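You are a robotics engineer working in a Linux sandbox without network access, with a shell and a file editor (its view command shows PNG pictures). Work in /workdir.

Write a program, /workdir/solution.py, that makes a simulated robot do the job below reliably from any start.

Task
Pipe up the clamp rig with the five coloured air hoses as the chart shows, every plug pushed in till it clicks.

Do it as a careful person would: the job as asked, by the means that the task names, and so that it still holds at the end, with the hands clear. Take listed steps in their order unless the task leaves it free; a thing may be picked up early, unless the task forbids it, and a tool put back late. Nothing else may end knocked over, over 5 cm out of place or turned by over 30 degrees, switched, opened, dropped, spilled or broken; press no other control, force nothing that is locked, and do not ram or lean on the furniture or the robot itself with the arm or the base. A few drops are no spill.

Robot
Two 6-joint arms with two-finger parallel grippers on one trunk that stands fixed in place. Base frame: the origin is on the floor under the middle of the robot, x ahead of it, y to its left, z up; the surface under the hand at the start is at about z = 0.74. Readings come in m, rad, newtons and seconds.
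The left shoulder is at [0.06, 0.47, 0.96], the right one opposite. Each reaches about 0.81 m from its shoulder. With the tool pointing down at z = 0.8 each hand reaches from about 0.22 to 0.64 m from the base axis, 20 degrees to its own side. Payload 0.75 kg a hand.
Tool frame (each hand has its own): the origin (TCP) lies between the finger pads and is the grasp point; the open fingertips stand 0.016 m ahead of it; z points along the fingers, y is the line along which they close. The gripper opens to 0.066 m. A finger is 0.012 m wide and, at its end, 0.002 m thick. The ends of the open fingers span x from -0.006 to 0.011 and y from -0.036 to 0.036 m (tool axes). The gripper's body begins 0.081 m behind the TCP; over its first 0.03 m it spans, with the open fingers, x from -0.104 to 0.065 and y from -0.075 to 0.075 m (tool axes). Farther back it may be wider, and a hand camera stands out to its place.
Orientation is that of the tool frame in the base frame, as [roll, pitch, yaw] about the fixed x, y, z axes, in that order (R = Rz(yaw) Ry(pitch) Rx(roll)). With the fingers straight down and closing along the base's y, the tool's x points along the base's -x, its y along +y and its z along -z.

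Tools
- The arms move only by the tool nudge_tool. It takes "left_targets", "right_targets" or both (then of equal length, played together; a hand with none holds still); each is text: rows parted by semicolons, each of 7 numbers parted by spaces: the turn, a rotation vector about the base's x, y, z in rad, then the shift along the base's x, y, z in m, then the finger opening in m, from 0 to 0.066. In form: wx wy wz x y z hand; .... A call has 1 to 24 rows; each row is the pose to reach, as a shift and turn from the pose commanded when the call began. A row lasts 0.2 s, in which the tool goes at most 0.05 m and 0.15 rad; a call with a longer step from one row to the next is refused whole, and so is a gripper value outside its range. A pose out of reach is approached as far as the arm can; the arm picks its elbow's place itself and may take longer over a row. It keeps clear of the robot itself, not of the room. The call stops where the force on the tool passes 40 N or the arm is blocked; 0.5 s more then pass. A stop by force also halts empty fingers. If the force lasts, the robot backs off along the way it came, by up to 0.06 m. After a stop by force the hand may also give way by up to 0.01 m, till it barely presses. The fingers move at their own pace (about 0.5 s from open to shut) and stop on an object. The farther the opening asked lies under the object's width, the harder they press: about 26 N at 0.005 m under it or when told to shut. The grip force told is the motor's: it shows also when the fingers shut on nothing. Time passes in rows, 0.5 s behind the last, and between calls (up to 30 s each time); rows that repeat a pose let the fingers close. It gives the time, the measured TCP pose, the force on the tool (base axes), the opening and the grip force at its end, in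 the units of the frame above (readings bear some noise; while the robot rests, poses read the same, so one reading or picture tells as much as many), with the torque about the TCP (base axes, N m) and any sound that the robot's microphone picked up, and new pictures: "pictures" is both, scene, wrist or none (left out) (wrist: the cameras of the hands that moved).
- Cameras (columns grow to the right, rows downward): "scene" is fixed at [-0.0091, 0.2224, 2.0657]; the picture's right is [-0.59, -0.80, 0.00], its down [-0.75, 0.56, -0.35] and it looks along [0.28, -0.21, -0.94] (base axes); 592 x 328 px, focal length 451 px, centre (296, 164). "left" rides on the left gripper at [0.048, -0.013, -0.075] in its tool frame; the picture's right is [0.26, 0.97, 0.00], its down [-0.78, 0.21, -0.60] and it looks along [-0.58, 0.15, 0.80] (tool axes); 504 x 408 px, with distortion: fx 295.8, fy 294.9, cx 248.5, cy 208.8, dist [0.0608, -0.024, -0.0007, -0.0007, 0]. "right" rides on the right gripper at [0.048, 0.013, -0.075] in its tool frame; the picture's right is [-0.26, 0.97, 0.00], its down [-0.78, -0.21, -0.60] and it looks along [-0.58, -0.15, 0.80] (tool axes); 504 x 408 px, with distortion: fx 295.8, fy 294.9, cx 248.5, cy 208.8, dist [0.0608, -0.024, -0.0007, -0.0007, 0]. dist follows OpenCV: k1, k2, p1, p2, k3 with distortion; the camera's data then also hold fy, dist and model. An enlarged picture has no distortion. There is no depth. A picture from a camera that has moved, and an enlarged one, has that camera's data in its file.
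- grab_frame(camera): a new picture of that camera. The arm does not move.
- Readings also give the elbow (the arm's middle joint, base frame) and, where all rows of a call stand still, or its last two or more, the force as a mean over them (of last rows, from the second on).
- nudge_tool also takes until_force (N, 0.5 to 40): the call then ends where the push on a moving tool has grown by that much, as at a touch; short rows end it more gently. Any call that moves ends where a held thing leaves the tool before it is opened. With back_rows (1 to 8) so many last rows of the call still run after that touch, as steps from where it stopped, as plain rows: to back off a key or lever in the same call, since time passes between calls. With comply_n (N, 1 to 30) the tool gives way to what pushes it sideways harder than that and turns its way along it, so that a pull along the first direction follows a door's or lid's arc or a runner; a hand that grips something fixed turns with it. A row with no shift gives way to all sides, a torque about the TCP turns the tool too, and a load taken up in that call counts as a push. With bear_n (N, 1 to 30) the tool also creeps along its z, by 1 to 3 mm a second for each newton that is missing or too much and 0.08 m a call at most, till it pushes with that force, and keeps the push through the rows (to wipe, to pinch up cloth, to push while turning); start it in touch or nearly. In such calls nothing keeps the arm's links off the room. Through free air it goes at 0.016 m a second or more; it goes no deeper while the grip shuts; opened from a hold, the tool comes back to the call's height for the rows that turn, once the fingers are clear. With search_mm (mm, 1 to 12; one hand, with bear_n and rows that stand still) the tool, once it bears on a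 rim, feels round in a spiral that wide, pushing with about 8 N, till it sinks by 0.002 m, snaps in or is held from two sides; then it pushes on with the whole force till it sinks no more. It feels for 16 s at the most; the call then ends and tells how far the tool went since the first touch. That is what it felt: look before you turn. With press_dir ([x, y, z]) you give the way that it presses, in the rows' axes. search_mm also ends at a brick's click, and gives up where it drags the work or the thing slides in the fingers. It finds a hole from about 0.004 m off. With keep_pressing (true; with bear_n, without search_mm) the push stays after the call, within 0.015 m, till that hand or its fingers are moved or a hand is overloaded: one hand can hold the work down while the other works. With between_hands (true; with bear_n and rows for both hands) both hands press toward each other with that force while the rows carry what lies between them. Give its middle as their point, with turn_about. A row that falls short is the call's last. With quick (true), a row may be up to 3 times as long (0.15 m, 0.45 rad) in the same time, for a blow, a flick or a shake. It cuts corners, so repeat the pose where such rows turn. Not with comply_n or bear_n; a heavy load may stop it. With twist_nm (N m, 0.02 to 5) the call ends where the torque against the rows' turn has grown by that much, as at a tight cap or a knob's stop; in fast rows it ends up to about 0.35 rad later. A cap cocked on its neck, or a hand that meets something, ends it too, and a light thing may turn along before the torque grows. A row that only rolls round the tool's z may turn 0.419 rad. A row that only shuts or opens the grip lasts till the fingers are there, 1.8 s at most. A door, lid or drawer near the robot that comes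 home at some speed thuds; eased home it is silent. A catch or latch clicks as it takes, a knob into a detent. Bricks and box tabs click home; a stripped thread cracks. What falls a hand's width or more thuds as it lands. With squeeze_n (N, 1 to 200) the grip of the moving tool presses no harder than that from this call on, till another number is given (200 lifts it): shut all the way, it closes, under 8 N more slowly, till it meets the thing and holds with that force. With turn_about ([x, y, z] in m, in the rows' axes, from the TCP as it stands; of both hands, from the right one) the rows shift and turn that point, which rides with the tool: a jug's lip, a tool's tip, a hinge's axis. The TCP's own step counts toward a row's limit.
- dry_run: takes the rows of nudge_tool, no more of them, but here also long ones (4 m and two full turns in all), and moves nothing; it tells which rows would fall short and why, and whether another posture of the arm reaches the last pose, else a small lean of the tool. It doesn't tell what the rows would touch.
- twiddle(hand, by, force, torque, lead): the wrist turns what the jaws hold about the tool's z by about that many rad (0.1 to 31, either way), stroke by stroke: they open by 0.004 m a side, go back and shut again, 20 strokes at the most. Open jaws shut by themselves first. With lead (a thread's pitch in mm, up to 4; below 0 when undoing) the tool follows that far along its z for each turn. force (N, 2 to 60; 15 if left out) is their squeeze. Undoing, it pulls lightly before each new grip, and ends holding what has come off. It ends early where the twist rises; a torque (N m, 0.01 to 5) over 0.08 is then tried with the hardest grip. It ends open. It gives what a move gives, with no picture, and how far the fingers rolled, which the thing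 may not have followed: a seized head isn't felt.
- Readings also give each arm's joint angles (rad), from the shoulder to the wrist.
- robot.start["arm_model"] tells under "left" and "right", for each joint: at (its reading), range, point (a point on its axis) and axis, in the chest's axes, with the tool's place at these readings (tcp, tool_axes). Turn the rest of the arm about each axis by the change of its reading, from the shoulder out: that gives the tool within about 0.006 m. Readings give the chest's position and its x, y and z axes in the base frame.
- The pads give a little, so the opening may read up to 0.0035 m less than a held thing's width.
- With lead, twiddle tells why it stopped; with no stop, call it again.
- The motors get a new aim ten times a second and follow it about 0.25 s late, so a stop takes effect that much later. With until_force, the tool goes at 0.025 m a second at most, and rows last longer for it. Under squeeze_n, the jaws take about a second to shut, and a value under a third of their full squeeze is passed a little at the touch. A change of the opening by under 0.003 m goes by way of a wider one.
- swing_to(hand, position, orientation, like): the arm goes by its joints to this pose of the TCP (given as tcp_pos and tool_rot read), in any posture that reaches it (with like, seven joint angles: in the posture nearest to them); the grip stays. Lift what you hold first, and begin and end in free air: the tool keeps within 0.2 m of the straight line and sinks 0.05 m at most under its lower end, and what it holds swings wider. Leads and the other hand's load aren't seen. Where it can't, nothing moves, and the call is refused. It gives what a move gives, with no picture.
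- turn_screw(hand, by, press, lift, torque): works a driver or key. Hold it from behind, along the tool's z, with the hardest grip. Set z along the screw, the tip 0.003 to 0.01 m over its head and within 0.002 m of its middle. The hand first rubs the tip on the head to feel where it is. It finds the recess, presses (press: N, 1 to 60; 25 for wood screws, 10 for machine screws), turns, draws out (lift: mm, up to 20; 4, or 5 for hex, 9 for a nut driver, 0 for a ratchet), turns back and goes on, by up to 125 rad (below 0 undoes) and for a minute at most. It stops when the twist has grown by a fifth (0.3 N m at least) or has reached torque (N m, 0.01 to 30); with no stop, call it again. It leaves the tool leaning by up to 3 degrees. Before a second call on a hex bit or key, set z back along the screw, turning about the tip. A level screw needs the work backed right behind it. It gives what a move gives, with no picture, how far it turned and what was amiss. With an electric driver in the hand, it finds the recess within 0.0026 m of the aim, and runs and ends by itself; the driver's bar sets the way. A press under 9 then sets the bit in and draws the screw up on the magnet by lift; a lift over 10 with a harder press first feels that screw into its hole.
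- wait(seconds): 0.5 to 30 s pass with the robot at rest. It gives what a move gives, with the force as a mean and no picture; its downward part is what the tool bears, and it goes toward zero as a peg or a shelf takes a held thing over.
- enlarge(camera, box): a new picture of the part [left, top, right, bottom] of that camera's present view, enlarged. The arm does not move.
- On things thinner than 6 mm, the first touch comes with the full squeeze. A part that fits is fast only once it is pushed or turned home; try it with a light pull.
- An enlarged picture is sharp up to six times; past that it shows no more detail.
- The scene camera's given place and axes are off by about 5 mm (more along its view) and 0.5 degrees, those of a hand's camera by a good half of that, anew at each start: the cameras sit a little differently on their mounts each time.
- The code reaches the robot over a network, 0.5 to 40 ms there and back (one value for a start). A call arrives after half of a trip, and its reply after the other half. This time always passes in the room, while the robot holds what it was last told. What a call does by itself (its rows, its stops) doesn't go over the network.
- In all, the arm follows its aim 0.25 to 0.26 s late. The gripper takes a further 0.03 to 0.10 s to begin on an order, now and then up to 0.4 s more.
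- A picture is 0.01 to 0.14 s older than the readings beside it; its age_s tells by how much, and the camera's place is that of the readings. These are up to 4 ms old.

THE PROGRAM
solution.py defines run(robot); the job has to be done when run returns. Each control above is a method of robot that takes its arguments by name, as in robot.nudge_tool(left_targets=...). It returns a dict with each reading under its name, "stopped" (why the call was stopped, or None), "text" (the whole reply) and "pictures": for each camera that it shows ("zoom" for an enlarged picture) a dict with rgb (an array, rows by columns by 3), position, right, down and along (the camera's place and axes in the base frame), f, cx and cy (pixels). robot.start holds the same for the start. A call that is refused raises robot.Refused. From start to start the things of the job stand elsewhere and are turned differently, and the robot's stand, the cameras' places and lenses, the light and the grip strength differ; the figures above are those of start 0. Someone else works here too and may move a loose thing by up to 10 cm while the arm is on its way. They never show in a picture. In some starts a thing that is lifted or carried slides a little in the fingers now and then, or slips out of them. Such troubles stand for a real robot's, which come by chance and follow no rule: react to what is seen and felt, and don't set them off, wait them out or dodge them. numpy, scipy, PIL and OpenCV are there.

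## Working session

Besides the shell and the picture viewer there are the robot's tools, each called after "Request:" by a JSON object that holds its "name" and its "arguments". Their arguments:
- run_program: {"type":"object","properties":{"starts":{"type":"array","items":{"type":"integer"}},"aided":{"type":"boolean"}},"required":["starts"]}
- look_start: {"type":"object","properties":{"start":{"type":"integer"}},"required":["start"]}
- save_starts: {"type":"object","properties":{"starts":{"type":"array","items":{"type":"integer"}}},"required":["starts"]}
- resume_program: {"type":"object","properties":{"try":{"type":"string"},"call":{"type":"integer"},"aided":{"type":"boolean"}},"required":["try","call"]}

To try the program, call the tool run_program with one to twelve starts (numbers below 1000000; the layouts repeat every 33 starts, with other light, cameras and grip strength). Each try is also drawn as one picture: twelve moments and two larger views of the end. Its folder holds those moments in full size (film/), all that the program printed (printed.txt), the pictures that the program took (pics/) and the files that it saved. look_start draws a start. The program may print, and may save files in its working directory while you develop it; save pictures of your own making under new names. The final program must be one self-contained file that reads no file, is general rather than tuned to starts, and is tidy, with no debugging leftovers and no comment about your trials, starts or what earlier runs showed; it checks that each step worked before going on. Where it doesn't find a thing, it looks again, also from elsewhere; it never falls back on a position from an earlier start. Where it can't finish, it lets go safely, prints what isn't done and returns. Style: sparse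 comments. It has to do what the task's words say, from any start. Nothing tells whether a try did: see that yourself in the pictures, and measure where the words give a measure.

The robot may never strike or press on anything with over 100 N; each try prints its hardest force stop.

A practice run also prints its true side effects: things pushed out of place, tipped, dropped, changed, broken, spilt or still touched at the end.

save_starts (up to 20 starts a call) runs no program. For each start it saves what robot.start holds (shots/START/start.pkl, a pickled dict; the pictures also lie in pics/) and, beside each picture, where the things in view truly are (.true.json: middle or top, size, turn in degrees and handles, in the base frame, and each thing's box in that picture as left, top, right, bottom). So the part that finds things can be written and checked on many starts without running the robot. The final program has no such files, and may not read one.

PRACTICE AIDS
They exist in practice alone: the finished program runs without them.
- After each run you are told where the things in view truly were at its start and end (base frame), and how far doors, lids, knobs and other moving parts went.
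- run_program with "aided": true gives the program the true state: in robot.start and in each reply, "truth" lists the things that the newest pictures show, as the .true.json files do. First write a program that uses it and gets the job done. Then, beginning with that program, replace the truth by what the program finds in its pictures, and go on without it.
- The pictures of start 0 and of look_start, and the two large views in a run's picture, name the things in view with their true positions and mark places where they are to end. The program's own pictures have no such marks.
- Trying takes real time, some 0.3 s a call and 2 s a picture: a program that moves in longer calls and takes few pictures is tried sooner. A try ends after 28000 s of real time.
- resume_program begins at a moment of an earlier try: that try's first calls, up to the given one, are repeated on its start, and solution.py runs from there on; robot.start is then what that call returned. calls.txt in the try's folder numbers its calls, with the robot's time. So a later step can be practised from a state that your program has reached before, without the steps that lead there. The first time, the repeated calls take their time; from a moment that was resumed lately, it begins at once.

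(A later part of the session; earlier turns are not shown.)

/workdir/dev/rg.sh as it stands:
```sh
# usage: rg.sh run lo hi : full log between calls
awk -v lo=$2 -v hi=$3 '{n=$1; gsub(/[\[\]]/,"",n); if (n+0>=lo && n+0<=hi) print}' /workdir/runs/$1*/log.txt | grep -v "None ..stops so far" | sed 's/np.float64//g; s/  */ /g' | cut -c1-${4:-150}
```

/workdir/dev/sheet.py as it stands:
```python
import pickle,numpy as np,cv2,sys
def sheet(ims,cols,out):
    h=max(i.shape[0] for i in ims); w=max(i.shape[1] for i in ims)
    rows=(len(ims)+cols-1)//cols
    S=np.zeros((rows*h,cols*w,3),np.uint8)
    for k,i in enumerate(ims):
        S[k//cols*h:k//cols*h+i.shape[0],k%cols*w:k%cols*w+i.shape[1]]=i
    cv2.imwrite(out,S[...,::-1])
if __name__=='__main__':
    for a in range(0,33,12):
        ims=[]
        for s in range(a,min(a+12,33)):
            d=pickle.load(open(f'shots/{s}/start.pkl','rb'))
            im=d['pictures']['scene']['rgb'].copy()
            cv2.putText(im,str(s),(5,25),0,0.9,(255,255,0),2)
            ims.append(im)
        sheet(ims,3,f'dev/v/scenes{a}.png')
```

```bash
cd /workdir && cat src/c_motion.py; cat dev/hook.py dev/m1.py
```

```text
# ---------------------------------------------------------------- moving

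WIDE = 0.066
HOLD_RANGE = 0.0105, 0.0195
JOINT_STIFFNESS = np.array([43.0, 230, 227, 10, 37, 10])


class Halt(Exception):
    """A step didn't work out."""


class NoWay(Halt):
    """A move wasn't begun, as no free way was found."""


class BadGrip(Halt):
    """The plug sits in this arm's fingers in a way that is of no use."""

    def __init__(self, arm, why):
        super().__init__(f"the plug in the {arm.hand} hand {why}")
        self.arm = arm


class Arm:
    """One arm. Its joints stick within a band round their command; the band is learnt and made up for."""

    def __init__(self, station, hand):
        self.station, self.hand = station, hand
        self.band = np.array([0.002, 0.017, 0.010, 0.007, 0.004, 0.007])
        self.sag = np.array([0.0, -0.014, 0.0, 0.0, -0.012, 0.0])
        self.way = np.zeros(6)
        self.opening = min(WIDE, self.width)
        self.command = self.read() + self.sag
        self.held = None

    def reading(self, name):
        return self.station.state[f"{self.hand}_{name}"]

    @property
    def width(self):
        return self.reading("width")

    @property
    def error(self):
        return self.station.cal.error[self.hand]

    def read(self):
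        q = np.array(self.reading("joint angles"))[[0, 1, 3, 4, 5, 6]]
        R = Rotation.from_euler("xyz", self.reading("tool_rot")).as_matrix()
        exact = ik(self.hand, np.array(self.reading("tcp_pos")), R, -0.1, 0.0)
        return exact if exact is not None and q[4] > 0.2 and norm(exact - q) < 0.05 else q

    def pose_at(self, q):
        p, R = fk(self.hand, q + self.error[:6])
        return p + R @ self.error[12:], R

    def pose(self):
        return self.pose_at(self.read())

    @property
    def tip(self):
        return self.held.placed(*self.pose()).at(TIP)

    def solve(self, p, R, margin=0.06, slack=0.008):
        """The joint readings at which the fingers truly have this pose."""
        q = ik(self.hand, p - R @ self.error[12:], R, -0.1, slack)
        if q is None:
            return None
        q = q - self.error[:6]
        return q if np.all(q > Q_LOW + margin) and np.all(q < Q_HIGH - margin) else None

    def reach(self, p, R):
        q = self.solve(p, R, 0.02, 0.003)
        if q is None:
            raise NoWay(f"the {self.hand} arm can't reach that far")
        return q

    def line(self, p, R, step=0.02, start=None):
        """Joint waypoints of a straight move; None if part of it is out of reach."""
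        p0, R0 = self.pose() if start is None else start
        spin = turn_of(R @ R0.T)
        n = max(1, int(np.ceil(max(norm(p - p0) / step, norm(spin) / (step * 5)))))
        path = [self.solve(p0 + (p - p0) * k / n, turn(spin * k / n) @ R0, 0.01, 0.002) for k in range(1, n + 1)]
        return None if any(q is None for q in path) else path

    def commands(self, path):
        """Commands that lead the joints along this path in spite of their stickiness, and how each ends up loaded."""
        q = self.read()
        load = np.clip((self.command - q - self.sag) / self.band, -1, 1)
        out = []
        for goal in path:
            load = np.clip(load + (goal - q) / 0.0012, -1, 1) * (np.abs(goal - q) > 1e-6)
            q = goal
            out.append(goal + self.sag + load * self.band)
        return out

    def learn(self, before, path):
        q = self.read()
        lag = self.command - q
        last = path[-1] - (path[-2] if len(path) > 1 else before)
        moved = (np.abs(last) > 0.002) & ((q - before) * last > 0) & (np.abs(q - before) > 0.0015)
        self.way = np.sign(last) * moved
        self.sag = np.where(moved, lag - np.sign(last) * self.band, np.clip(self.sag, lag - self.band, lag + self.band))

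    def rebase(self):
        """Sets the robot's aim outright, so that it is known again."""
        self.command = self.read() + self.sag
        p, R = fk(self.hand, self.command)
        with contextlib.suppress(Halt):
            self.station.act("swing_to", hand=self.hand, position=p.tolist(), like=list(self.reading("joint angles")),
                             orientation=Rotation.from_matrix(R).as_euler("xyz").tolist())

    def follow(self, path, opening=None):
        return self.station.follow({self: path}, {self: opening})

    def move(self, p, R=None, opening=None, step=0.02):
        path = self.line(p, self.pose()[1] if R is None else R, step)
        if path is None:
            raise Halt(f"the {self.hand} arm can't reach that far")
        return self.follow(path, opening)

    def close_in(self, p, R):
        """Goes on to a pose close ahead by steps in which no joint turns back; returns by how much it is missed."""
        weights = np.array([1, 1, 1, 0.03, 0.03, 0.03])
        for share in (0.6, 0.9, 0.9):
            p1, R1 = self.pose()
            if norm(p - p1) < 0.0012:
                break
            J = weights[:, None] * jacobian(self.hand, self.read() + self.error[:6]) * self.way
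            goal = share * weights * np.r_[p - p1, turn_of(R @ R1.T)]
            steps = nnls(np.vstack([J, 0.01 * np.eye(6)]), np.r_[goal, np.zeros(6)])[0]
            self.station.play({self: [self.command + self.way * steps]})
        return norm(p - self.pose()[0])

    def stay(self, opening, rows=2, **options):
        self.opening = opening
        return self.station.act("nudge_tool", **{f"{self.hand}_targets": ";".join([f"0 0 0 0 0 0 {opening:.4f}"] * rows)}, **options)

    def check_grip(self):
        if not HOLD_RANGE[0] < self.width < HOLD_RANGE[1]:
            raise BadGrip(self, "is not held")

    def sight(self, q=None):
        """What the camera covers at these joint angles, without a new picture."""
        view = copy.copy(self.lens)
        view.q, view.key = self.read() if q is None else q, None
        return view

    def look(self, at=None, zoom=1.0):
        """A picture from this hand; with zoom, an enlargement round the point `at`."""
        station = self.station
        if zoom > 1:
            whole = self.sight()
            half = whole.size / zoom / 2
            middle = np.clip(whole.project(at), half, whole.size - half)
            box = [int(x) for x in (*(middle - half), *(middle + half))]
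            pic = station.act("enlarge", camera=self.hand, box=box)["pictures"]["zoom"]
        else:
            pic = station.act("grab_frame", camera=self.hand)["pictures"][self.hand]
        return View(station.cal, self.hand, pic, self.read(), self.width, station.gain[self.hand])

    def aimed(self, eye, target, up, pitch=0.0):
        """The tool pose that puts the camera at `eye`, with `target` that far (rad) above the picture's middle."""
        offset, C = self.station.cal.mount[self.hand]
        W = frame(target - eye, np.cross(target - eye, up))
        W = turn(-pitch * W[:, 0]) @ W
        R = W @ C.T
        return eye - R @ offset, R


class Station:
    """The robot with what is known of it."""

    def __init__(self, robot):
        self.robot, self.state = robot, robot.start
        self.clicked = self.popped = False
        self.cal = Calibration()
        self.gain = {hand: np.ones(3, np.float32) for hand in HANDS}
        self.arms = {hand: Arm(self, hand) for hand in HANDS}
        for hand, arm in self.arms.items():
            pic = robot.start["pictures"].get(hand) or self.act("grab_frame", camera=hand)["pictures"][hand]
            arm.lens = View(self.cal, hand, pic, arm.read(), arm.width)

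    def act(self, name, **arguments):
        try:
            reply = getattr(self.robot, name)(**arguments)
        except self.robot.Refused as refusal:
            raise Halt(f"{name} was refused: {refusal}") from None
        if "left_tcp_pos" in reply:
            self.state = reply
        heard = reply.get("heard") or ""
        self.clicked, self.popped = self.clicked or "snap" in heard, self.popped or "pop" in heard
        return reply

    def rebase(self):
        for arm in self.arms.values():
            arm.rebase()

    def follow(self, paths, openings=None):
        """Leads one or both arms along joint paths."""
        before = {arm: arm.read() for arm in paths}
        for arm, opening in (openings or {}).items():
            arm.opening = arm.opening if opening is None else opening
        reply = self.play({arm: arm.commands(path) for arm, path in paths.items()})
        for arm, path in paths.items():
            arm.learn(before[arm], path)
        return reply

    def play(self, paths):
        """Sends joint commands as rows of tool poses."""
        count = max(len(path) for path in paths.values())
        tracks = {arm: np.array([arm.command, *path]) for arm, path in paths.items()}

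        def at(arm, s):
            track = tracks[arm]
            x = s * (len(track) - 1)
            i = min(int(x), len(track) - 2)
            return track[i] + (x - i) * (track[i + 1] - track[i])

        def cut(s0, s1):
            ends = [(fk(arm.hand, at(arm, s0)), fk(arm.hand, at(arm, s1))) for arm in paths]
            rows = max(max(norm(a[0] - b[0]) / 0.047, norm(turn_of(a[1] @ b[1].T)) / 0.14) for a, b in ends)
            rows = max(rows, *(np.abs(at(arm, s1) - at(arm, s0)).max() / 0.25 for arm in paths))
            stops = np.linspace(s0, s1, int(rows) + 2)
            return [s1] if rows < 1 else [s for a, b in zip(stops, stops[1:]) for s in cut(a, b)]

        marks = [s for k in range(count) for s in cut(k / count, (k + 1) / count)]
        for first in range(0, len(marks), 24):
            chunk, targets = marks[first:first + 24], {}
            for arm in paths:
                p0, R0 = fk(arm.hand, arm.command)
                poses = [fk(arm.hand, at(arm, s)) for s in chunk]
                targets[f"{arm.hand}_targets"] = ";".join(
                    " ".join(f"{x:.5f}" for x in (*turn_of(R @ R0.T), *(p - p0), arm.opening)) for p, R in poses)
            reply = self.act("nudge_tool", **targets)
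            if reply["stopped"]:
                self.rebase()
                raise Halt(f"a move was stopped: {reply['stopped']}")
            for arm in paths:
                arm.command = at(arm, chunk[-1])
        return reply


def joint_line(q0, q1, step=0.12):
    n = int(np.abs(q1 - q0).max() / step) + 1
    return [q0 + (q1 - q0) * k / n for k in range(1, n + 1)]



import pickle, time, traceback, functools
np.set_printoptions(precision=4,suppress=True,linewidth=220)
LOG=[]; NOW={}
def log(*a):
    with open('log.txt','a') as f: print(f'[{len(LOG)-1}]',*a,file=f)
class Tap:
    def __init__(s,robot):
        s._r=robot; s.start=robot.start; s.Refused=robot.Refused; s.f=open('log.pkl','wb'); s.keep('start',{},robot.start)
    def keep(s,name,k,r):
        LOG.append(name); pickle.dump((name,k,r),s.f); s.f.flush()
        if r.get('pictures'): NOW['truth']=r.get('truth',[])
        if 't' in r: NOW['t']=r['t']
    def __getattr__(s,name):
        def call(**k):
            try: r=getattr(s._r,name)(**k)
            except s.Refused as e: log('REFUSED',name,e); raise
            s.keep(name,k,r)
            extra=[l for l in r['text'].split('\n') if not l.startswith(('left','right','chest','t:','taken','stops so far')) and 'f, cx and cy' not in l]
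            if r.get('stopped') or extra: log('   reply',name,r.get('stopped'),str(extra)[:300])
            return r
        return call
def mm(v): return np.round(np.asarray(v)*1e3,1)
def dg(v): return np.round(np.degrees(v),1)
def vs_truth(p,col):
    T=[t for t in NOW.get('truth',[]) if t['name']==col+' hose plug']
    s=f"{mm(p.centre)} tilt {dg(np.arccos(-p.axis[2])):.0f} az {dg(np.arctan2(p.axis[1],p.axis[0])):.0f} s={p.score:.2f}"
    if T:
        t=min(T,key=lambda t:norm(p.centre-t['centre'])); s+=f" err {mm(p.centre-t['centre'])} ttilt {t['tilt']}"
    return s
def wrap(owner,name,after=None,before=None):
    f=owner[name] if isinstance(owner,dict) else getattr(owner,name)
    def g(*a,**k):
        if before: before(*a,**k)
        r=f(*a,**k)
        if after: after(r,*a,**k)
        return r
    if isinstance(owner,dict): owner[name]=g
    else: setattr(owner,name,g)
def snap(job,what):
    c=job.cal; n=len(LOG)-1
    log('==',what,'t',NOW.get('t'),'cpu',round(time.process_time()))
    pickle.dump(dict(rig=c.rig,error=c.error,mount=c.mount,gain=job.station.gain,seated=job.room.seated,chart=getattr(job.room.chart,"__dict__",None),
        arms={h:(a.command,a.sag,a.opening,a.held and (a.held.centre,a.held.axis)) for h,a in job.arms.items()}),open(f'state{n}.pkl','wb'))
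    pickle.dump((c.rig,c.error,c.mount,job.station.gain),open('cal.pkl','wb'))
def restore(job,path):
    S=pickle.load(open(path,'rb')); c=job.cal; c.rig,c.error,c.mount,job.station.gain,job.room.seated=S['rig'],S['error'],S['mount'],S['gain'],S['seated']
    if S.get('chart'): job.room.chart=Chart.__new__(Chart); job.room.chart.__dict__=S['chart']
    for h,a in job.arms.items():
        a.command,a.sag,a.opening,held=S['arms'][h]; a.held=held and Plug(*held); a.lens.mount=c.mount[h]
def held_s(a): return f"tip {mm(a.held.at(TIP))} slant {dg(np.arctan2(a.held.axis[0],a.held.axis[2]))} y {dg(a.held.axis[1])} s={a.held.score:.2f} w={mm(a.width)}"
wrap(globals(),'find_plugs',lambda r,views,col,*a,**k: r and log('  find',col,len(views),*['| '+vs_truth(p,col) for p in r[:3]]))
wrap(globals(),'gauge_socket',lambda r,v,g: log('  socket',None if r is None else mm(r-g)))
wrap(Job,'refind',lambda r,j,v,col,p: log('  refind',vs_truth(r,col),'moved',mm(r.centre-p.centre)))
wrap(Job,'gauge_held',lambda r,j,a,col,*x: log('  held',a.hand,held_s(a),'|',vs_truth(a.held.placed(*a.pose()),col)))
wrap(Job,'take',lambda r,j,a,*x: log('  took',held_s(a),'F',a.reading('finger_force')),lambda j,a,col,p,side,slant,*x: log(' take',a.hand,'side',np.round(side,2),dg(slant)))
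wrap(Job,'share',lambda r,*a: log(' share',[(x.hand,p,dg(l)) for x,p,l in r]))
for n in ('fetch','hand_over','insert','pass_on'): wrap(Job,n,before=functools.partial(lambda n,j,*a: snap(j,(n,[x for x in a if not isinstance(x,Arm)])),n))
def n0(*a): NOW.update(n=len(LOG))
for n in ('enter','push','pull'): wrap(Stroke,n,functools.partial(lambda n,r,s: log(' ',n,'->',r,s.port,mm(s.arm.tip-s.socket),s.arm.reading('force'),len(LOG)-NOW['n']),n),n0)
wrap(Stroke,'step',lambda r,s,d,f: log('     tip',mm(s.arm.tip-s.socket),'F',s.arm.reading('force'),f))
wrap(Stroke,'run_up',lambda r,s,h: log('     tip run',mm(s.arm.tip-s.socket),mm(h),'lag',mm(s.lag).round()))
wrap(Room,'standing_places',lambda r,room,a,t: log('  standing',len(r),r and mm(a.held.placed(*a.pose_at(r[0])).at(TIP))))
wrap(Arm,'close_in',lambda r,a,p,R: log('  close_in',mm((a.pose()[0]-p)@R),a.way))
wrap(Job,'put_down',before=lambda j,a: log(' put_down',a.hand,mm(a.width)))
wrap(Job,'recover',before=lambda j,t: snap(j,('recover',str(t))))
def print(*a,**k):
    import builtins
    if k: builtins.print(*a,**k)
    else: log('PRINT',*a)
run0=run
class Enough(Exception): pass
def count(j,t):
    NOW['set']=NOW.get('set',0)+1
    if NOW['set']>13: raise Enough()
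wrap(Job,'recover',before=count)
def piped(r,j,col,ports):
    j.station.act('grab_frame',camera='scene')
    log('DONE' if all(p in j.room.seated for p in ports) else 'FAILED',col,NOW['t'],[t['centre'] for t in NOW['truth'] if t['name']==col+' hose plug'])
wrap(Job,'pipe',piped)
def run(robot):
    tap=Tap(robot)
    try: run0(tap)
    except Enough: log('ENOUGH')
    except Exception: log(traceback.format_exc())
    tap.grab_frame(camera='scene'); log('END',NOW['t'])
```

```bash
cd /workdir && cat src/d_plugs.py; cat dev/lib.py dev/sv.py
```

```text
# ---------------------------------------------------------------- finding plugs

PAINT = {"red": (198, 70, 65), "blue": (60, 113, 218), "yellow": (222, 184, 56), "green": (65, 155, 90),
         "white": (238, 232, 225)}

# A plug along its axis, from its middle toward the tip (m), and its radii.
TIP, NUT, TAIL, BOOT = 0.020, -0.0015, -0.020, -0.0278
TIP_R, STEM_R, BODY_R, BOOT_R, HOSE_R = 0.0025, 0.00365, 0.0073, 0.00465, 0.003


class Plug:
    def __init__(self, centre, axis, score=0.0):
        self.centre, self.axis, self.score = np.asarray(centre, float), unit(axis), score

    def at(self, along):
        return self.centre + along * self.axis

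    def placed(self, p, R):
        """From the frame with this pose to the room's."""
        return Plug(p + R @ self.centre, R @ self.axis, self.score)

    def within(self, p, R):
        return Plug((self.centre - p) @ R, self.axis @ R, self.score)


def tone(rgb):
    """Log brightness and two numbers for the hue, scaled so that 1 is a plain difference."""
    rgb = np.asarray(rgb, np.float32)
    top = rgb.max(-1) + 12
    r, g, b = np.moveaxis(rgb, -1, 0)
    return np.stack([np.log(top) / 0.3, (r - (g + b) / 2) / top / 0.16, 0.866 * (g - b) / top / 0.16], -1)


def paint(tones, colour):
    """How well these tones fit a hose colour, 0 to 1."""
    hue = tone(PAINT[colour])[1:]
    if colour == "white":
        return np.exp(-((tones[..., 1:] - hue) ** 2).sum(-1) / 1.2) * np.clip((tones[..., 0] - 13.6) / 1.5, 0, 1)
    along = tones[..., 1:] @ hue / (hue @ hue)
    across = tones[..., 1:] @ [-hue[1], hue[0]] / (hue @ hue) / np.maximum(along, 0.1)
    return np.clip(along * 1.6 - 0.25, 0, 1) * np.exp(-(across / 0.24) ** 2)


def tones_of(view):
    if view.tones is None:
        view.tones = tone(cv2.GaussianBlur(view.rgb, (0, 0), 0.6))
    return view.tones


def facing(centres, axes, eye):
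    """For each plug: its axis, its side, its front toward the eye, and the axis as the eye sees it."""
    sight = unit(eye - centres)
    side = unit(np.cross(axes, sight))
    return np.stack([axes, side, np.cross(side, axes), np.cross(sight, side)], -2)


def patches():
    def row(along, across, radius=0.0):
        return [(t, a, np.sqrt(max(radius ** 2 - a * a, 0)), 0) for t in along for a in across]

    groups = {"body": row((-0.005, -0.011, -0.017), (-0.004, 0, 0.004), BODY_R),
              "beside": row((-0.006, -0.016), (-0.0105, 0.0105)), "beside boot": row((-0.025,), (-0.008, 0.008)),
              "boot": row((-0.024,), (-0.002, 0.002), 0.0035), "nut": row((0.003,), (-0.005, 0, 0.005), BODY_R),
              "hose": row((-0.033,), (0,)), "stem": row((0.014,), (-0.0018, 0.0018))}
    ends = np.cumsum([len(g) for g in groups.values()])
    return np.concatenate(list(groups.values())), {k: slice(e - len(g), e) for (k, g), e in zip(groups.items(), ends)}


def outline():
    """Stretches of a plug's outline: points, outward normals, weights, and what lies inside."""
    k = np.linspace(0, 1, 5)[:, None]
    stretches = []
    for t0, r0, t1, r1, weight, kind in ((-0.004, BODY_R, -0.010, BODY_R, 1.0, "body"), (-0.012, BODY_R, -0.018, BODY_R, 1.0, "body"),
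                                         (-0.022, 0.00425, -0.0265, 0.00355, 0.6, "boot"), (0.011, STEM_R, 0.016, STEM_R, 0.7, "steel")):
        for s in (-1, 1):
            stretches.append(((1 - k) * [t0, s * r0, 0, 0] + k * [t1, s * r1, 0, 0], 0 * k + [0, s, 0, 0], weight, kind))
    for t, r, a0, a1, way, kind in ((NUT, BODY_R, 0.6, 1.4, 1, "paint"), (NUT, BODY_R, 1.74, 2.54, 1, "paint"),
                                    (TAIL, BOOT_R, 0.9, 2.24, -1, "paint"), (BOOT, HOSE_R, 0.9, 2.24, 1, "paint"),
                                    (TIP, TIP_R, 0.9, 2.24, 1, "steel")):
        a = a0 + k * (a1 - a0)
        stretches.append((np.c_[0 * k + t, r * np.cos(a), r * np.sin(a), 0 * k], 0 * k + [0, 0, 0, way], 0.8 if t == TIP else 1.0, kind))
    return [np.array(x) for x in zip(*stretches)]


PATCHES, PATCH = patches()
EDGES, EDGE_NORMALS, EDGE_WEIGHTS, EDGE_KINDS = outline()
TAIL_EDGE, TIP_EDGE = 10, 12


def contrast(inner, outer, colour):
    """How strongly each stretch of the outline stands out in the way it should."""
    step = (inner - outer) / (np.maximum(inner, outer).max(-1, keepdims=True) + 25)
    hue = unit(np.ones(3) if colour == "white" else PAINT[colour] - np.mean(PAINT[colour]))
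    painted, plain = step @ hue * (1.0 if colour == "white" else 1.7), np.linalg.norm(step, axis=-1)
    body = plain if colour == "white" else painted
    return np.select([EDGE_KINDS == "paint", EDGE_KINDS == "body", EDGE_KINDS == "boot"], [painted, body, -1.7 * step.mean(-1)], plain)


def edge_points(view, centres, axes):
    basis = facing(centres, axes, view.eye)[:, None]
    points = centres[:, None, None] + EDGES @ basis
    ahead = ((view.eye - centres) * axes).sum(-1)[:, None, None]
    points[:, TAIL_EDGE] += (ahead > TAIL) * (BODY_R - BOOT_R) * basis[:, :, 2]
    points[:, TIP_EDGE] -= (ahead > TIP) * 2 * EDGES[TIP_EDGE, :, 2:3] * basis[:, :, 2]
    return points, EDGE_NORMALS @ basis


def patch_score(view, colour, centres, axes):
    """How much the areas where these plugs would lie look like a plug, about 0 to 1."""
    pixels = view.project(centres[:, None] + PATCHES @ facing(centres, axes, view.eye))
    tones = sample(tones_of(view), pixels)
    mean = {name: tones[:, at].mean(1) for name, at in PATCH.items()}
    body, boot = mean["body"], mean["boot"]
    alike = np.exp(-0.5 * (((tones - body[:, None]) * [0.8, 1, 1]) ** 2).sum(-1))
    part = {name: alike[:, at].mean(1) for name, at in PATCH.items()}
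    if colour == "white":
        # It may be as grey as what is behind it, so it is told by the shades that follow each other along it.
        shape = (1 - 0.15 * part["beside"]) * np.clip(0.4 + 0.3 * (mean["beside boot"] - boot)[:, 0], 0.5, 1)
        for name, shade, weight in (("hose", 0, 0.6), ("boot", 3.8, 0.95), ("nut", 1.8, 0.7), ("stem", 2.4, 0.6)):
            off = (mean[name] - body + [shade, 0, 0]) / [1.2, 0.7, 0.7]
            shape *= 1 - weight + weight * np.exp(-0.5 * (off ** 2).sum(1))
    else:
        black = np.clip((15.2 - boot[:, 0]) / 1.5, 0, 1) * np.linalg.norm((body - boot)[:, 1:], axis=1)
        dark = np.clip(np.maximum(body[:, 0] - boot[:, 0], black) / 2.5, 0, 1)
        shape = ((0.3 + 0.7 * dark) * (1 - 0.4 * part["beside"] - 0.2 * part["beside boot"]) * (1 - 0.6 * part["nut"])
                 * (0.7 + 0.3 * part["hose"]))
    return paint(body, colour) * part["body"] * shape * view.inside(pixels[:, PATCH["body"]]).all(1)


def edge_score(view, colour, centres, axes, spread):
    points, normals = edge_points(view, centres, axes)
    spread = max(spread, 0.9 * np.median(view.depth(centres)) / view.f[0])
    inner, outer = (view.sample(points + way * spread * normals).mean(2) for way in (-1, 1))
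    return np.tanh(np.maximum(contrast(inner, outer, colour), 0) ** 0.7 * 1.5) @ EDGE_WEIGHTS / EDGE_WEIGHTS.sum()


def plug_score(views, colour, centres, axes, spread=None):
    scores = np.array([patch_score(v, colour, centres, axes) for v in views])
    if spread:
        scores = np.sqrt(scores) * np.array([edge_score(v, colour, centres, axes, spread) for v in views])
    return scores.mean(0)


def improve(views, colour, plug, shift=0.003, swing=0.2, rounds=12, count=220):
    """The best-looking pose near this one, by a narrowing random search."""
    rng = np.random.default_rng(0)
    across = frame(plug.axis, plug.axis[[1, 2, 0]] + [0.3, -0.2, 0.1])[:, :2].T
    middle = plug.at(-0.011)
    mean, cov = np.zeros(5), np.diag(np.array([shift] * 3 + [swing] * 2) ** 2)
    for k in range(rounds):
        x = np.vstack([mean, rng.multivariate_normal(mean, cov, count)])
        axes = unit(plug.axis + x[:, 3:] @ across)
        centres = middle + x[:, :3] + 0.011 * axes
        score = plug_score(views, colour, centres, axes, max(0.0005, 0.0018 * 0.8 ** k))
        best = x[np.argsort(-score)[:count // 8]]
        cov = 0.3 * cov + 0.7 * (best - mean).T @ (best - mean) / len(best)
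        mean = best.mean(0)
    i = score.argmax()
    return Plug(centres[i], axes[i], score[i])


def polish(views, colour, plug, prior=None):
    """Least-squares fit of the outline to the nearest edges; `prior` gives further residuals for a plug."""
    for reach in (0.0012, 0.0007):
        sights = []
        for view in views:
            points, normals = (x[0] for x in edge_points(view, plug.centre[None], plug.axis[None]))
            pixel = view.depth(plug.centre) / view.f[0]
            if pixel <= 0:
                continue
            step = max(0.0001, pixel / 2)
            offsets = np.arange(-int(max(reach / step, 4)) - 2, int(max(reach / step, 4)) + 3) * step
            profile = view.sample(points + offsets[:, None, None, None] * normals).mean(2)
            level = profile.max(-1, keepdims=True)
            slope = contrast(profile[:-4], profile[4:], colour)
            slope *= (np.maximum(level[:-4], level[4:])[..., 0] + 25) / (level.mean(0)[:, 0] + 25)
            weighted = slope * np.exp(-0.5 * (offsets[2:-2, None] / offsets[-3]) ** 2)
            for j, i in enumerate(weighted.argmax(0)):
                if 0 < i < len(slope) - 1 and slope[i, j] > 0.03 and view.inside(view.project(points[j])).all():
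                    found = offsets[i + 2] + step * peak_offset(slope[i - 1:i + 2, j])
                    at = view.project(points[j] + found * normals[j])
                    way = unit(view.project(points[j] + (found + pixel) * normals[j]) - at)
                    sigma = (0.3 + 0.00006 / pixel) * (1 + 0.08 / slope[i, j]) / EDGE_WEIGHTS[j]
                    sights.append((view, j, at, way / sigma, pixel))
        start, across = plug, frame(plug.axis, plug.axis[[1, 2, 0]] + [0.3, -0.2, 0.1])[:, :2].T

        def moved(x):
            return Plug(start.centre + x[:3], start.axis + x[3:5] @ across, start.score)

        def residuals(x):
            p, out = moved(x), [x[:3] / 0.004, x[3:5] / 0.15, x[5:] / 0.0002]
            for view, swell in zip(views, x[5:]):
                points, normals = (e[0] for e in edge_points(view, p.centre[None], p.axis[None]))
                points[:4] += swell * normals[:4]
                pixels = view.project(points)
                out.append([((pixels[j] - at) * way).sum(1).mean() for v, j, at, way, _ in sights if v is view])
            return np.concatenate(out + ([prior(p)] if prior else []))

        plug = moved(least_squares(residuals, np.zeros(5 + len(views)), loss="cauchy", f_scale=1.5,
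                                   x_scale=[0.001] * 3 + [0.03] * 2 + [0.0002] * len(views), max_nfev=15).x)
    return plug


def find_held(view, colour, held):
    """The plug between the pads, in the tool's frame. It is sought near their middle plane, round where it was last."""
    p, R = view.pose()[2:]
    start = np.r_[held.at(-0.011) * [1, 0, 1], np.arctan2(held.axis[0], held.axis[2])]

    def poses(x):
        axes = np.c_[np.sin(x[:, 3]), 0 * x[:, 3], np.cos(x[:, 3])] @ R.T
        return p + x[:, :3] @ R.T + 0.011 * axes, axes

    def rate(x, spread):
        centres, axes = poses(x)
        tones = sample(tones_of(view), view.project(centres[:, None] + PATCHES[PATCH["body"]] @ facing(centres, axes, view.eye)))
        score = edge_score(view, colour, centres, axes, spread) * np.sqrt(paint(tones, colour).mean(1))
        return score - 0.02 * np.linalg.norm((x - start) / [0.01, 0.0012, 0.01, 0.4], axis=1)

    steps = np.array([0.002, 0.0007, 0.002, 0.12])
    x = start + np.mgrid[-7:8, 0:1, -6:7, -6:7].reshape(4, -1).T * steps
    for k in range(6):
        score = rate(x, max(0.0004, 0.0015 * 0.7 ** k))
        best = x[np.argsort(-score)[:60 if k < 2 else 16]]
        x = best[:, None] + np.mgrid[-1:2, -1:2, -1:2, -1:2].reshape(4, -1).T * steps * 0.75 ** k * [0.5, 1, 1, 0.5]
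        x = np.unique(x.reshape(-1, 4).round(6), axis=0)
    centres, axes = poses(best[:1])
    plug = Plug(centres[0], axes[0], score.max())
    return polish([view], colour, plug, lambda a: [(a.at(-0.011) - p) @ R[:, 1] / 0.001, a.axis @ R[:, 1] / 0.02]).within(p, R)


def anchors(view, colour, depth, count=10):
    """Pixels that may be the middle of a plug's body or of its boot, each with that place along the plug."""
    tones, scale = tones_of(view), view.f[0] / depth
    painted = paint(tones, colour).astype(np.float32)

    def blob(image, radius):
        return cv2.GaussianBlur(image, (0, 0), radius * scale) - cv2.GaussianBlur(image, (0, 0), 2.2 * radius * scale)

    near = cv2.GaussianBlur(painted, (0, 0), 0.008 * scale)
    bodies = blob(painted * tones[..., 0] if colour == "white" else painted, 0.0048)
    for response, along in ((bodies, -0.011), (np.minimum(-blob(tones[..., 0], 0.0025), 1.5) * near, -0.024)):
        size = int(0.012 * scale) | 1
        v, u = np.nonzero((response == cv2.dilate(response, np.ones((size, size)))) & (response > 0.03))
        for i in np.argsort(-response[v, u])[:count * (4 if colour == "white" else 1)]:
            yield np.array([u[i], v[i]], float), along


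def find_plugs(views, colour, low, high, toward=None, keep=4):
    """The plugs of this colour in the box from `low` to `high`, the clearest first; `toward` is about where they point."""
    low, high = np.asarray(low, float), np.asarray(high, float)

    def allowed(axes):
        return 1 if toward is None else axes @ toward > 0.5

    leads = []
    angles = np.linspace(0, 2 * np.pi, 30, endpoint=False)
    for view in views:
        depth = np.clip(view.depth((low + high) / 2), 0.09, 0.4)
        for pixel, along in anchors(view, colour, depth):
            ray = view.rays([pixel])[0]
            points = view.eye + np.arange(0.06, 0.6, 0.003)[:, None] * ray
            points = points[np.all((points > low) & (points < high), axis=1)]
            if not len(points):
                continue
            x, y, _ = frame(ray, view.pose()[1][:, 0]).T
            flat = np.cos(angles)[:, None] * x + np.sin(angles)[:, None] * y
            tries = np.array([(p, unit(f + t * ray), f) for p in points[np.linspace(0, len(points) - 1, 3).astype(int)]
                              for f in flat for t in (-0.7, 0.0, 0.7)])
            score = patch_score(view, colour, tries[:, 0] - along * tries[:, 1], tries[:, 1]) * allowed(tries[:, 1])
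            leads.append((score.max(), points, tries[score.argmax(), 2], ray, along))
    rough = []
    for _, points, flat, ray, along in sorted(leads, key=lambda lead: -lead[0])[:8 * keep]:
        axes = np.tile([unit(flat + t * ray) for t in np.tan(np.linspace(-1.0, 1.0, 9))], (len(points), 1))
        centres = np.repeat(points, 9, axis=0) - along * axes
        score = plug_score(views, colour, centres, axes, 0.002) * allowed(axes)
        rough.append(Plug(centres[score.argmax()], axes[score.argmax()], score.max()))
    plugs = distinct([improve(views, colour, plug) for plug in distinct(rough, 0.007)[:keep]])
    return [plug for plug in plugs if plug.score > 0.15]


def distinct(plugs, gap=0.012):
    kept = []
    for plug in sorted(plugs, key=lambda p: -p.score):
        if all(norm(plug.at(-0.011) - other.at(-0.011)) > gap for other in kept):
            kept.append(plug)
    return kept


def trace_hose(views, colour, plug, count=11, step=0.015):
    """Points along the hose that leaves a plug, as two pictures show it."""
    bends = np.mgrid[-3:4, -3:4].reshape(2, -1).T * 0.13
    paths, ways, scores = plug.at(BOOT)[None, None], -plug.axis[None], np.zeros(1)
    for _ in range(count):
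        across = unit(np.cross(ways, views[0].eye - plug.centre))
        ways = unit(ways[:, None] + bends @ np.stack([across, np.cross(ways, across)], 1)).reshape(-1, 3)
        paths = np.repeat(paths, len(bends), axis=0)
        scores = (scores[:, None] - 1.5 * (bends ** 2).sum(1)).ravel()
        points = paths[:, -1] + np.array([0.33, 0.67, 1])[:, None, None] * step * ways
        for view in views:
            aside = 2.2 * HOSE_R * unit(np.cross(ways, points - view.eye))
            middle, left, right = (sample(tones_of(view), view.project(points + k * aside)) for k in (0, -1, 1))
            ridge = np.sqrt(np.maximum(((middle - left) * (middle - right)).sum(-1), 0))
            scores += (np.tanh(3 * ridge) * (0.3 + 0.7 * paint(middle, colour))).mean(0)
        best = np.argsort(-scores)[:60]
        paths, ways, scores = np.concatenate([paths[best], points[-1, best, None]], 1), ways[best], scores[best]
    return paths[0]
import pickle,glob,sys,time,os
for f in sorted(glob.glob('/workdir/src/*.py')): exec(compile(open(f).read(),f,'exec'))
exec(open('/workdir/dev/sheet.py').read().split("if __name__")[0])
np.set_printoptions(precision=4,suppress=True,linewidth=200)
def u8(a): return np.clip(a,0,255).astype(np.uint8)
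def jq(r,h): return np.array(r[h+'_joint angles'])[[0,1,3,4,5,6]]
def load(run):
    f=open(sorted(glob.glob(f'/workdir/runs/{run}*/log.pkl'))[-1],'rb'); L=[]
    while True:
        try: L.append(pickle.load(f))
        except EOFError: return L
def mm(v): return np.round(np.asarray(v)*1e3,1)
def dg(v): return np.round(np.degrees(v),1)
def views(run,calfile='cal.pkl'):
    L=load(run); d=sorted(glob.glob(f'/workdir/runs/{run}*'))[-1]
    cal=Calibration(); cal.rig,cal.error,cal.mount,gain=pickle.load(open(calfile if '/' in calfile else d+'/'+calfile,'rb'))[:4]
    V={}; st=None
    for i,(n,k,r) in enumerate(L):
        if 'left_tcp_pos' in r: st=r
        for c,pic in r.get('pictures',{}).items():
            h=k.get('camera') if c=='zoom' else c
            if h in HANDS: V[i]=View(cal,h,pic,jq(st,h),st[h+'_width'],gain[h]); V[i].truth=r.get('truth')
    return L,cal,V
def draw(v,plugs,size=None,scale=1):
    im=u8(v.rgb).copy()
    im=cv2.resize(im,None,fx=scale,fy=scale,interpolation=cv2.INTER_CUBIC)
    for p in plugs:
        P=v.project(edge_points(v,p.centre[None],p.axis[None])[0][0])
        for s in P: cv2.polylines(im,[np.round(((s+.5)*scale-.5)*16).astype(np.int32)],False,(255,0,255),1,cv2.LINE_AA,4)
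    if size:
        c=(v.project(plugs[0].at(-.005))*scale).astype(int); im=np.pad(im,((size,size),(size,size),(0,0)))
        c=np.clip(c,0,v.size*scale).astype(int); im=im[c[1]+size//2:c[1]+size//2+size,c[0]+size//2:c[0]+size//2+size].copy()
    return im
class Fake:
    class Refused(Exception): pass
    def __init__(s,st): s.start=st
def offline(run,n):
    L=load(run); d=sorted(glob.glob(f'/workdir/runs/{run}*'))[-1]
    st=dict([r for _,_,r in L[:n+1] if 'left_tcp_pos' in r][-1]); st['pictures']=L[0][2]['pictures']
    job=Job(Fake(st)); S=pickle.load(open(f'{d}/state{n}.pkl','rb')); c=job.cal
    c.rig,c.error,c.mount,job.station.gain,job.room.seated=S['rig'],S['error'],S['mount'],S['gain'],S['seated']
    if S.get('chart') and 'pose' in S['chart']: job.room.chart=Chart.__new__(Chart); job.room.chart.__dict__=S['chart']
    for h,a in job.arms.items():
        a.command,a.sag,a.opening,held=S['arms'][h]; a.held=held and Plug(*held); a.lens.mount=c.mount[h]
    return job
# usage: sv.py run cols scale call... : pictures by call number
exec(open('/workdir/dev/lib.py').read())
L=load(sys.argv[1]); ims=[]
for a in sys.argv[4:]:
    lo,_,hi=a.partition('-')
    for k in range(int(lo),min(int(hi or lo)+1,len(L))):
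        for c,pic in L[k][2].get('pictures',{}).items():
            im=cv2.resize(pic['rgb'],None,fx=float(sys.argv[3]),fy=float(sys.argv[3]),interpolation=cv2.INTER_AREA).copy()
            cv2.putText(im,f"{k} {L[k][1].get('camera',c)}",(4,16),0,.5,(255,0,255),2); ims.append(im)
sheet(ims,int(sys.argv[2]),'/workdir/dev/v/s.png'); print(len(ims))
```

```bash
cd /workdir && sh dev/rg.sh 026_start10 0 275 140 | grep -v "tip run\|     tip\|close_in" | head -120
```

```text
[32] == ('fetch', ['red', ['S', 'P']]) t 60.8 cpu 13
[44] find red 1 | [396.7 86.8 776.1] tilt 115 az -141 s=0.27 err [ 95.7 284.8 28.1] ttilt 90
[44] find red 1 | [ 329.2 -226.3 752.1] tilt 84 az -148 s=0.66 err [6.2 4.7 4.1] ttilt 88 | [ 306.2 -193.9 750. ] tilt 86 az -149 s=0.63 err
[44] find red 1 | [425.8 121.6 742.4] tilt 55 az 74 s=0.34 err [124.8 319.6 -5.6] ttilt 90 | [414.1 112.1 761.1] tilt 82 az 53 s=0.31 err [1
[48] find red 2 | [ 328.5 -226.5 747.2] tilt 85 az -148 s=0.61 err [ 5.5 4.5 -0.8] ttilt 88 | [ 305.7 -193.9 745.1] tilt 85 az -148 s=0.59 e
[48] take right side [ 0.03 -0.19 0.98] 56.0
[50] refind [ 330.5 -226.7 748.4] tilt 87 az -148 s=0.68 err [7.5 4.3 0.4] ttilt 88 moved [ 1.7 -0.1 0.2]
[52] refind [ 328.5 -226.6 747.1] tilt 86 az -147 s=0.71 err [ 5.5 4.4 -0.9] ttilt 88 moved [-2. 0.1 -1.3]
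[57] took tip [28.8 -0. 30.6] slant 55.9 y -0.0 s=0.00 w=13.3 F 32.2
[59] held right tip [38.9 0.9 25.9] slant 67.4 y 0.8 s=0.75 w=13.3 | [ 320.3 -233.9 775.8] tilt 99 az -147 s=0.75 err [7.3 4.1 0.8] ttilt 99
[60] == ('hand_over', ['red', ['S', 'P']]) t 110.3 cpu 26
[63] held right tip [38.8 0.8 25.9] slant 67.3 y 0.5 s=0.75 w=13.3 | [ 221.3 -152.4 1130.6] tilt 75 az 179 s=0.75 err [4.3 6.6 0.6] ttilt 76
[67] find red 2 | [ 419.8 -228. 768.8] tilt 72 az -55 s=0.25 err [ 181.8 -42. -170.2] ttilt 86 | [ 247.5 -274.1 930.9] tilt 81 az 141 s=0.16
[67] PRINT red hose: the hanging red plug wasn't found
[67] == ('recover', "the hanging red plug wasn't found") t 126.6 cpu 32
[68] == ('hand_over', ['red', ['S', 'P']]) t 135.3 cpu 32
[71] held right tip [38.8 0.7 25.8] slant 67.5 y 0.3 s=0.74 w=13.3 | [ 235.5 -93.2 1126.4] tilt 76 az 150 s=0.74 err [4.5 6.8 0.4] ttilt 77
[75] PRINT red hose: the hanging red plug wasn't found
[75] == ('recover', "the hanging red plug wasn't found") t 151.1 cpu 39
[76] == ('hand_over', ['red', ['S', 'P']]) t 160.4 cpu 39
[79] held right tip [38.6 0.8 26.1] slant 67.0 y 0.5 s=0.75 w=13.3 | [ 232.9 -197.1 1124.6] tilt 76 az -155 s=0.75 err [4.9 6.9 1.6] ttilt 7
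[83] find red 2 | [ 267. -220.4 931.7] tilt 85 az 154 s=0.23 err [ 8. -1.4 -0.3] ttilt 86 | [ 409.2 -220.2 775.5] tilt 58 az -59 s=0.20 err 
[83] PRINT red hose: the hanging red plug wasn't found
[83] == ('recover', "the hanging red plug wasn't found") t 176.2 cpu 45
[83] put_down right 13.3
[89] == ('fetch', ['red', ['S', 'P']]) t 195.7 cpu 46
[109] find red 1 | [409.3 78.1 739.2] tilt 57 az -93 s=0.32 err [ 89.3 264.1 -13.8] ttilt 97 | [400.1 93. 777.1] tilt 67 az -131 s=0.27 err 
[109] find red 1 | [417.6 87.9 758.6] tilt 74 az -34 s=0.28 err [ 97.6 273.9 5.6] ttilt 97 | [782.9 -63.7 873.2] tilt 124 az 113 s=0.17 err 
[109] find red 1 | [408.9 71.2 722.5] tilt 50 az -87 s=0.29 err [ 88.9 257.2 -30.5] ttilt 97 | [809.4 -46. 830.8] tilt 51 az -52 s=0.20 err 
[109] find red 1 | [ 316.2 -222.2 741.5] tilt 111 az -37 s=0.22 err [ -3.8 -36.2 -11.5] ttilt 97 | [ 250.2 -208.7 718.9] tilt 31 az 144 s=0.
[109] find red 1 | [ 284.6 -196.2 755.5] tilt 91 az 147 s=0.67 err [5.6 3.8 2.5] ttilt 94 | [ 329. -181.3 773.1] tilt 112 az 133 s=0.65 err 
[109] find red 1 | [389.7 83.6 803.9] tilt 56 az 53 s=0.33 err [ 69.7 269.6 50.9] ttilt 97 | [429.8 132.5 724.8] tilt 52 az 77 s=0.33 err [1
[109] find red 1 | [411.8 68. 800.6] tilt 99 az 8 s=0.27 err [ 91.8 254. 47.6] ttilt 97 | [423.7 121.5 739.2] tilt 73 az -21 s=0.26 err [103
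[109] find red 1 | [806.2 -2.5 835.7] tilt 53 az 49 s=0.20 err [486.2 183.5 82.7] ttilt 97 | [811.1 81.7 829.7] tilt 74 az 60 s=0.18 err [49
[113] find red 2 | [ 284.4 -194.9 753.6] tilt 89 az 146 s=0.61 err [5.4 5.1 0.6] ttilt 94 | [ 325.2 -180.2 754.1] tilt 91 az 133 s=0.60 err 
[113] take right side [-0. 0. 1.] 50.0
[115] refind [ 286.9 -197.1 753.3] tilt 93 az 147 s=0.71 err [7.9 2.9 0.3] ttilt 94 moved [ 2.7 -2. -0.2]
[117] refind [ 285.7 -197. 752.8] tilt 93 az 147 s=0.76 err [ 6.7 3. -0.2] ttilt 94 moved [-1.2 0.1 -0.5]
[121] took tip [26.1 0. 31.2] slant 50.0 y -0.0 s=0.00 w=13.2 F 32.4
[123] held right tip [25.2 0.7 30.5] slant 49.1 y 0.9 s=0.73 w=13.2 | [ 284.5 -199. 780.4] tilt 92 az 146 s=0.73 err [ 7.5 3. -0.6] ttilt 97
[124] == ('hand_over', ['red', ['S', 'P']]) t 258.8 cpu 65
[127] held right tip [26.2 0.9 29.5] slant 52.1 y 1.1 s=0.66 w=13.2 | [ 231.1 -148.7 1126.4] tilt 61 az 179 s=0.66 err [4.1 6.3 0.4] ttilt 6
[131] find red 2 | [ 263.8 -234.7 928. ] tilt 80 az 146 s=0.18 err [ 10.8 -55.7 -6. ] ttilt 84
[131] PRINT red hose: the hanging red plug wasn't found
[131] == ('recover', "the hanging red plug wasn't found") t 274.6 cpu 71
[132] == ('hand_over', ['red', ['S', 'P']]) t 283.8 cpu 71
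[135] held right tip [26.2 0.7 29.5] slant 52.3 y 0.4 s=0.68 w=13.2 | [ 243.5 -99.1 1125.8] tilt 61 az 149 s=0.68 err [4.5 6.9 0.8] ttilt 63
[139] PRINT red hose: the hanging red plug wasn't found
[139] == ('recover', "the hanging red plug wasn't found") t 299.8 cpu 78
[140] == ('hand_over', ['red', ['S', 'P']]) t 309.0 cpu 78
[143] held right tip [26.1 0.8 29.5] slant 52.3 y 0.7 s=0.66 w=13.2 | [ 242. -193.3 1123. ] tilt 61 az -155 s=0.66 err [5. 6.7 1. ] ttilt 62
[147] find red 2 | [ 279.6 -217.9 933. ] tilt 83 az 166 s=0.32 err [ 9.6 -7.9 -0. ] ttilt 84 | [ 408.2 -217.7 777.7] tilt 58 az -59 s=0.20 e
[147] PRINT red hose: the hanging red plug wasn't found
[147] == ('recover', "the hanging red plug wasn't found") t 324.9 cpu 85
[147] put_down right 13.2
[153] == ('fetch', ['red', ['S', 'P']]) t 345.3 cpu 86
[173] find red 1 | [408.6 76.3 738. ] tilt 59 az -69 s=0.32 err [ 83.6 265.3 -11. ] ttilt 94 | [407.1 81.8 750.3] tilt 58 az -70 s=0.32 err 
[173] find red 1 | [418.4 89.5 767.4] tilt 85 az -22 s=0.28 err [ 93.4 278.5 18.4] ttilt 94 | [390.7 96.5 832.2] tilt 148 az -118 s=0.27 err
[173] find red 1 | [416.8 121.4 818.2] tilt 52 az -98 s=0.35 err [ 91.8 310.4 69.2] ttilt 94 | [415.9 111.4 800.3] tilt 54 az -100 s=0.34 er
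[173] find red 1 | [ 222.6 -292.1 739.1] tilt 26 az 172 s=0.24 err [-67.4 -87.1 -12.9] ttilt 104 | [ 216.5 -283.9 709.9] tilt 33 az 13 s=0.1
[173] find red 1 | [ 294.6 -199.7 751. ] tilt 102 az 147 s=0.66 err [ 4.6 5.3 -1. ] ttilt 104 | [ 329.2 -183.1 749.9] tilt 90 az 141 s=0.66 
[173] find red 1 | [368.3 67.4 833.5] tilt 57 az 51 s=0.35 err [ 43.3 256.4 84.5] ttilt 94 | [399.3 116.4 764.6] tilt 111 az 151 s=0.31 err 
[173] find red 1 | [408.4 92.4 776.1] tilt 63 az 78 s=0.33 err [ 83.4 281.4 27.1] ttilt 94 | [420.5 102.4 768. ] tilt 118 az 12 s=0.28 err [
[173] find red 1 | [806.4 1. 837.7] tilt 54 az 47 s=0.20 err [481.4 190. 88.7] ttilt 94 | [790.3 72.2 845.5] tilt 113 az 115 s=0.16 err [465
[177] find red 2 | [ 295.6 -200.6 752.5] tilt 100 az 148 s=0.61 err [5.6 4.4 0.5] ttilt 104 | [ 329.3 -183.9 750.1] tilt 87 az 140 s=0.58 er
[177] take right side [-0.22 -0.26 0.94] 50.0
[179] refind [ 332.6 -187.4 750.1] tilt 92 az 140 s=0.71 err [7.6 1.6 1.1] ttilt 94 moved [ 3.5 -3.1 -0. ]
[181] refind [ 332.2 -185.6 748.7] tilt 92 az 140 s=0.75 err [ 7.2 3.4 -0.3] ttilt 94 moved [-0.4 1.8 -1.4]
[191] took tip [26.5 -0. 33.8] slant 50.7 y -0.0 s=0.00 w=13.3 F 32.7
[193] held right tip [26.6 0.7 32.6] slant 50.5 y 0.5 s=0.75 w=13.3 | [ 329.8 -185. 775.9] tilt 92 az 139 s=0.75 err [ 6.8 2. -0.1] ttilt 94
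[194] == ('hand_over', ['red', ['S', 'P']]) t 414.8 cpu 105
[197] held right tip [26.7 0.8 32.6] slant 50.9 y 0.5 s=0.69 w=13.3 | [ 230.9 -150. 1124.4] tilt 59 az 179 s=0.69 err [4.9 7. 1.4] ttilt 61
[201] PRINT red hose: the hanging red plug wasn't found
[201] == ('recover', "the hanging red plug wasn't found") t 430.9 cpu 111
[202] == ('hand_over', ['red', ['S', 'P']]) t 439.1 cpu 111
[205] held right tip [26.7 0.5 32.5] slant 50.9 y 0.2 s=0.72 w=13.2 | [ 242.8 -96.9 1122.1] tilt 60 az 150 s=0.72 err [4.8 7.1 0.1] ttilt 61
[209] PRINT red hose: the hanging red plug wasn't found
[209] == ('recover', "the hanging red plug wasn't found") t 454.9 cpu 117
[210] == ('hand_over', ['red', ['S', 'P']]) t 463.4 cpu 117
[213] held right tip [26.6 0.6 32.5] slant 50.7 y 0.3 s=0.68 w=13.2 | [ 240.8 -194.3 1121.1] tilt 60 az -155 s=0.68 err [4.8 6.7 1.1] ttilt 
[217] find red 2 | [ 416.2 -222.5 772.3] tilt 69 az -53 s=0.20 err [ 158.2 33.5 -174.7] ttilt 72 | [ 268.6 -272.6 945.9] tilt 71 az -68 s=0.
[217] PRINT red hose: the hanging red plug wasn't found
[217] == ('recover', "the hanging red plug wasn't found") t 479.2 cpu 123
[217] put_down right 13.2
[223] == ('fetch', ['red', ['S', 'P']]) t 498.7 cpu 124
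[243] find red 1 | [404.1 93.5 777.5] tilt 53 az -69 s=0.33 err [120.1 295.5 24.5] ttilt 96 | [412.7 88.8 768.2] tilt 71 az -41 s=0.29 err [
[243] find red 1 | [ 426.4 -250.3 747.9] tilt 66 az -89 s=0.31 err [142.4 -48.3 -5.1] ttilt 96 | [417.4 95.3 781.7] tilt 114 az 2 s=0.30 err
[243] find red 1 | [414.7 101.3 781.3] tilt 54 az -87 s=0.32 err [130.7 303.3 28.3] ttilt 96 | [411.9 114.7 829.5] tilt 160 az -94 s=0.25 er
[243] find red 1 | [ 260.5 -242.2 765.4] tilt 130 az -173 s=0.46 err [ 5.5 -12.2 18.4] ttilt 90 | [ 278.6 -251.6 776.6] tilt 65 az 88 s=0.41
[243] find red 1 | [ 262.4 -225.9 751.3] tilt 85 az 157 s=0.67 err [7.4 4.1 4.3] ttilt 90 | [ 290.5 -198. 760.3] tilt 88 az 151 s=0.66 err [
[243] find red 1 | [375. 78.5 816.1] tilt 76 az 58 s=0.35 err [ 91. 280.5 63.1] ttilt 96 | [392.8 89.1 806.1] tilt 140 az 5 s=0.31 err [108.
[243] find red 1 | [407.2 109.2 757.9] tilt 66 az 111 s=0.34 err [123.2 311.2 4.9] ttilt 96 | [409.5 134. 727.5] tilt 66 az 79 s=0.33 err [1
[243] find red 1 | [814.4 80.7 835.7] tilt 76 az 57 s=0.19 err [530.4 282.7 82.7] ttilt 96 | [796.8 68. 845.6] tilt 98 az 92 s=0.16 err [512
[247] find red 2 | [ 261.4 -225.5 748.7] tilt 88 az 156 s=0.60 err [6.4 4.5 1.7] ttilt 90 | [ 288.9 -197.1 754. ] tilt 91 az 149 s=0.57 err 
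[247] take right side [-0.06 0.03 1. ] 50.0
[249] refind [ 263.8 -227.4 748.5] tilt 89 az 156 s=0.70 err [8.8 2.6 1.5] ttilt 90 moved [ 2.3 -1.9 -0.1]
[251] refind [ 262.3 -227.4 747.7] tilt 88 az 157 s=0.77 err [7.3 2.6 0.7] ttilt 90 moved [-1.5 0. -0.8]
[255] took tip [25.9 0. 30.9] slant 49.5 y -0.0 s=0.00 w=13.4 F 33.6
[257] held right tip [29.6 0. 34.7] slant 50.6 y -0.1 s=0.70 w=13.4 | [ 255.8 -226.5 774.5] tilt 90 az 157 s=0.70 err [ 6.8 3.5 -1.5] ttilt 
[258] == ('hand_over', ['red', ['S', 'P']]) t 561.6 cpu 145
[261] held right tip [30. 0.3 33. ] slant 51.1 y -0.2 s=0.72 w=13.4 | [ 228.5 -147.9 1122. ] tilt 60 az -180 s=0.72 err [4.5 7.1 1. ] ttilt 
[265] PRINT red hose: the hanging red plug wasn't found
[265] put_down right 13.4
[272] FAILED red 597.4 [[0.281, -0.201, 0.754], [0.306, -0.181, 0.754]]
[272] == ('fetch', ['blue', ['1', 'B']]) t 597.4 cpu 153
```

```bash
cd /workdir && python3 dev/sv.py 026_start10 4 0.75 46 48 65 67 73 75 81 83 111 113 129 131
```

```text
12
```

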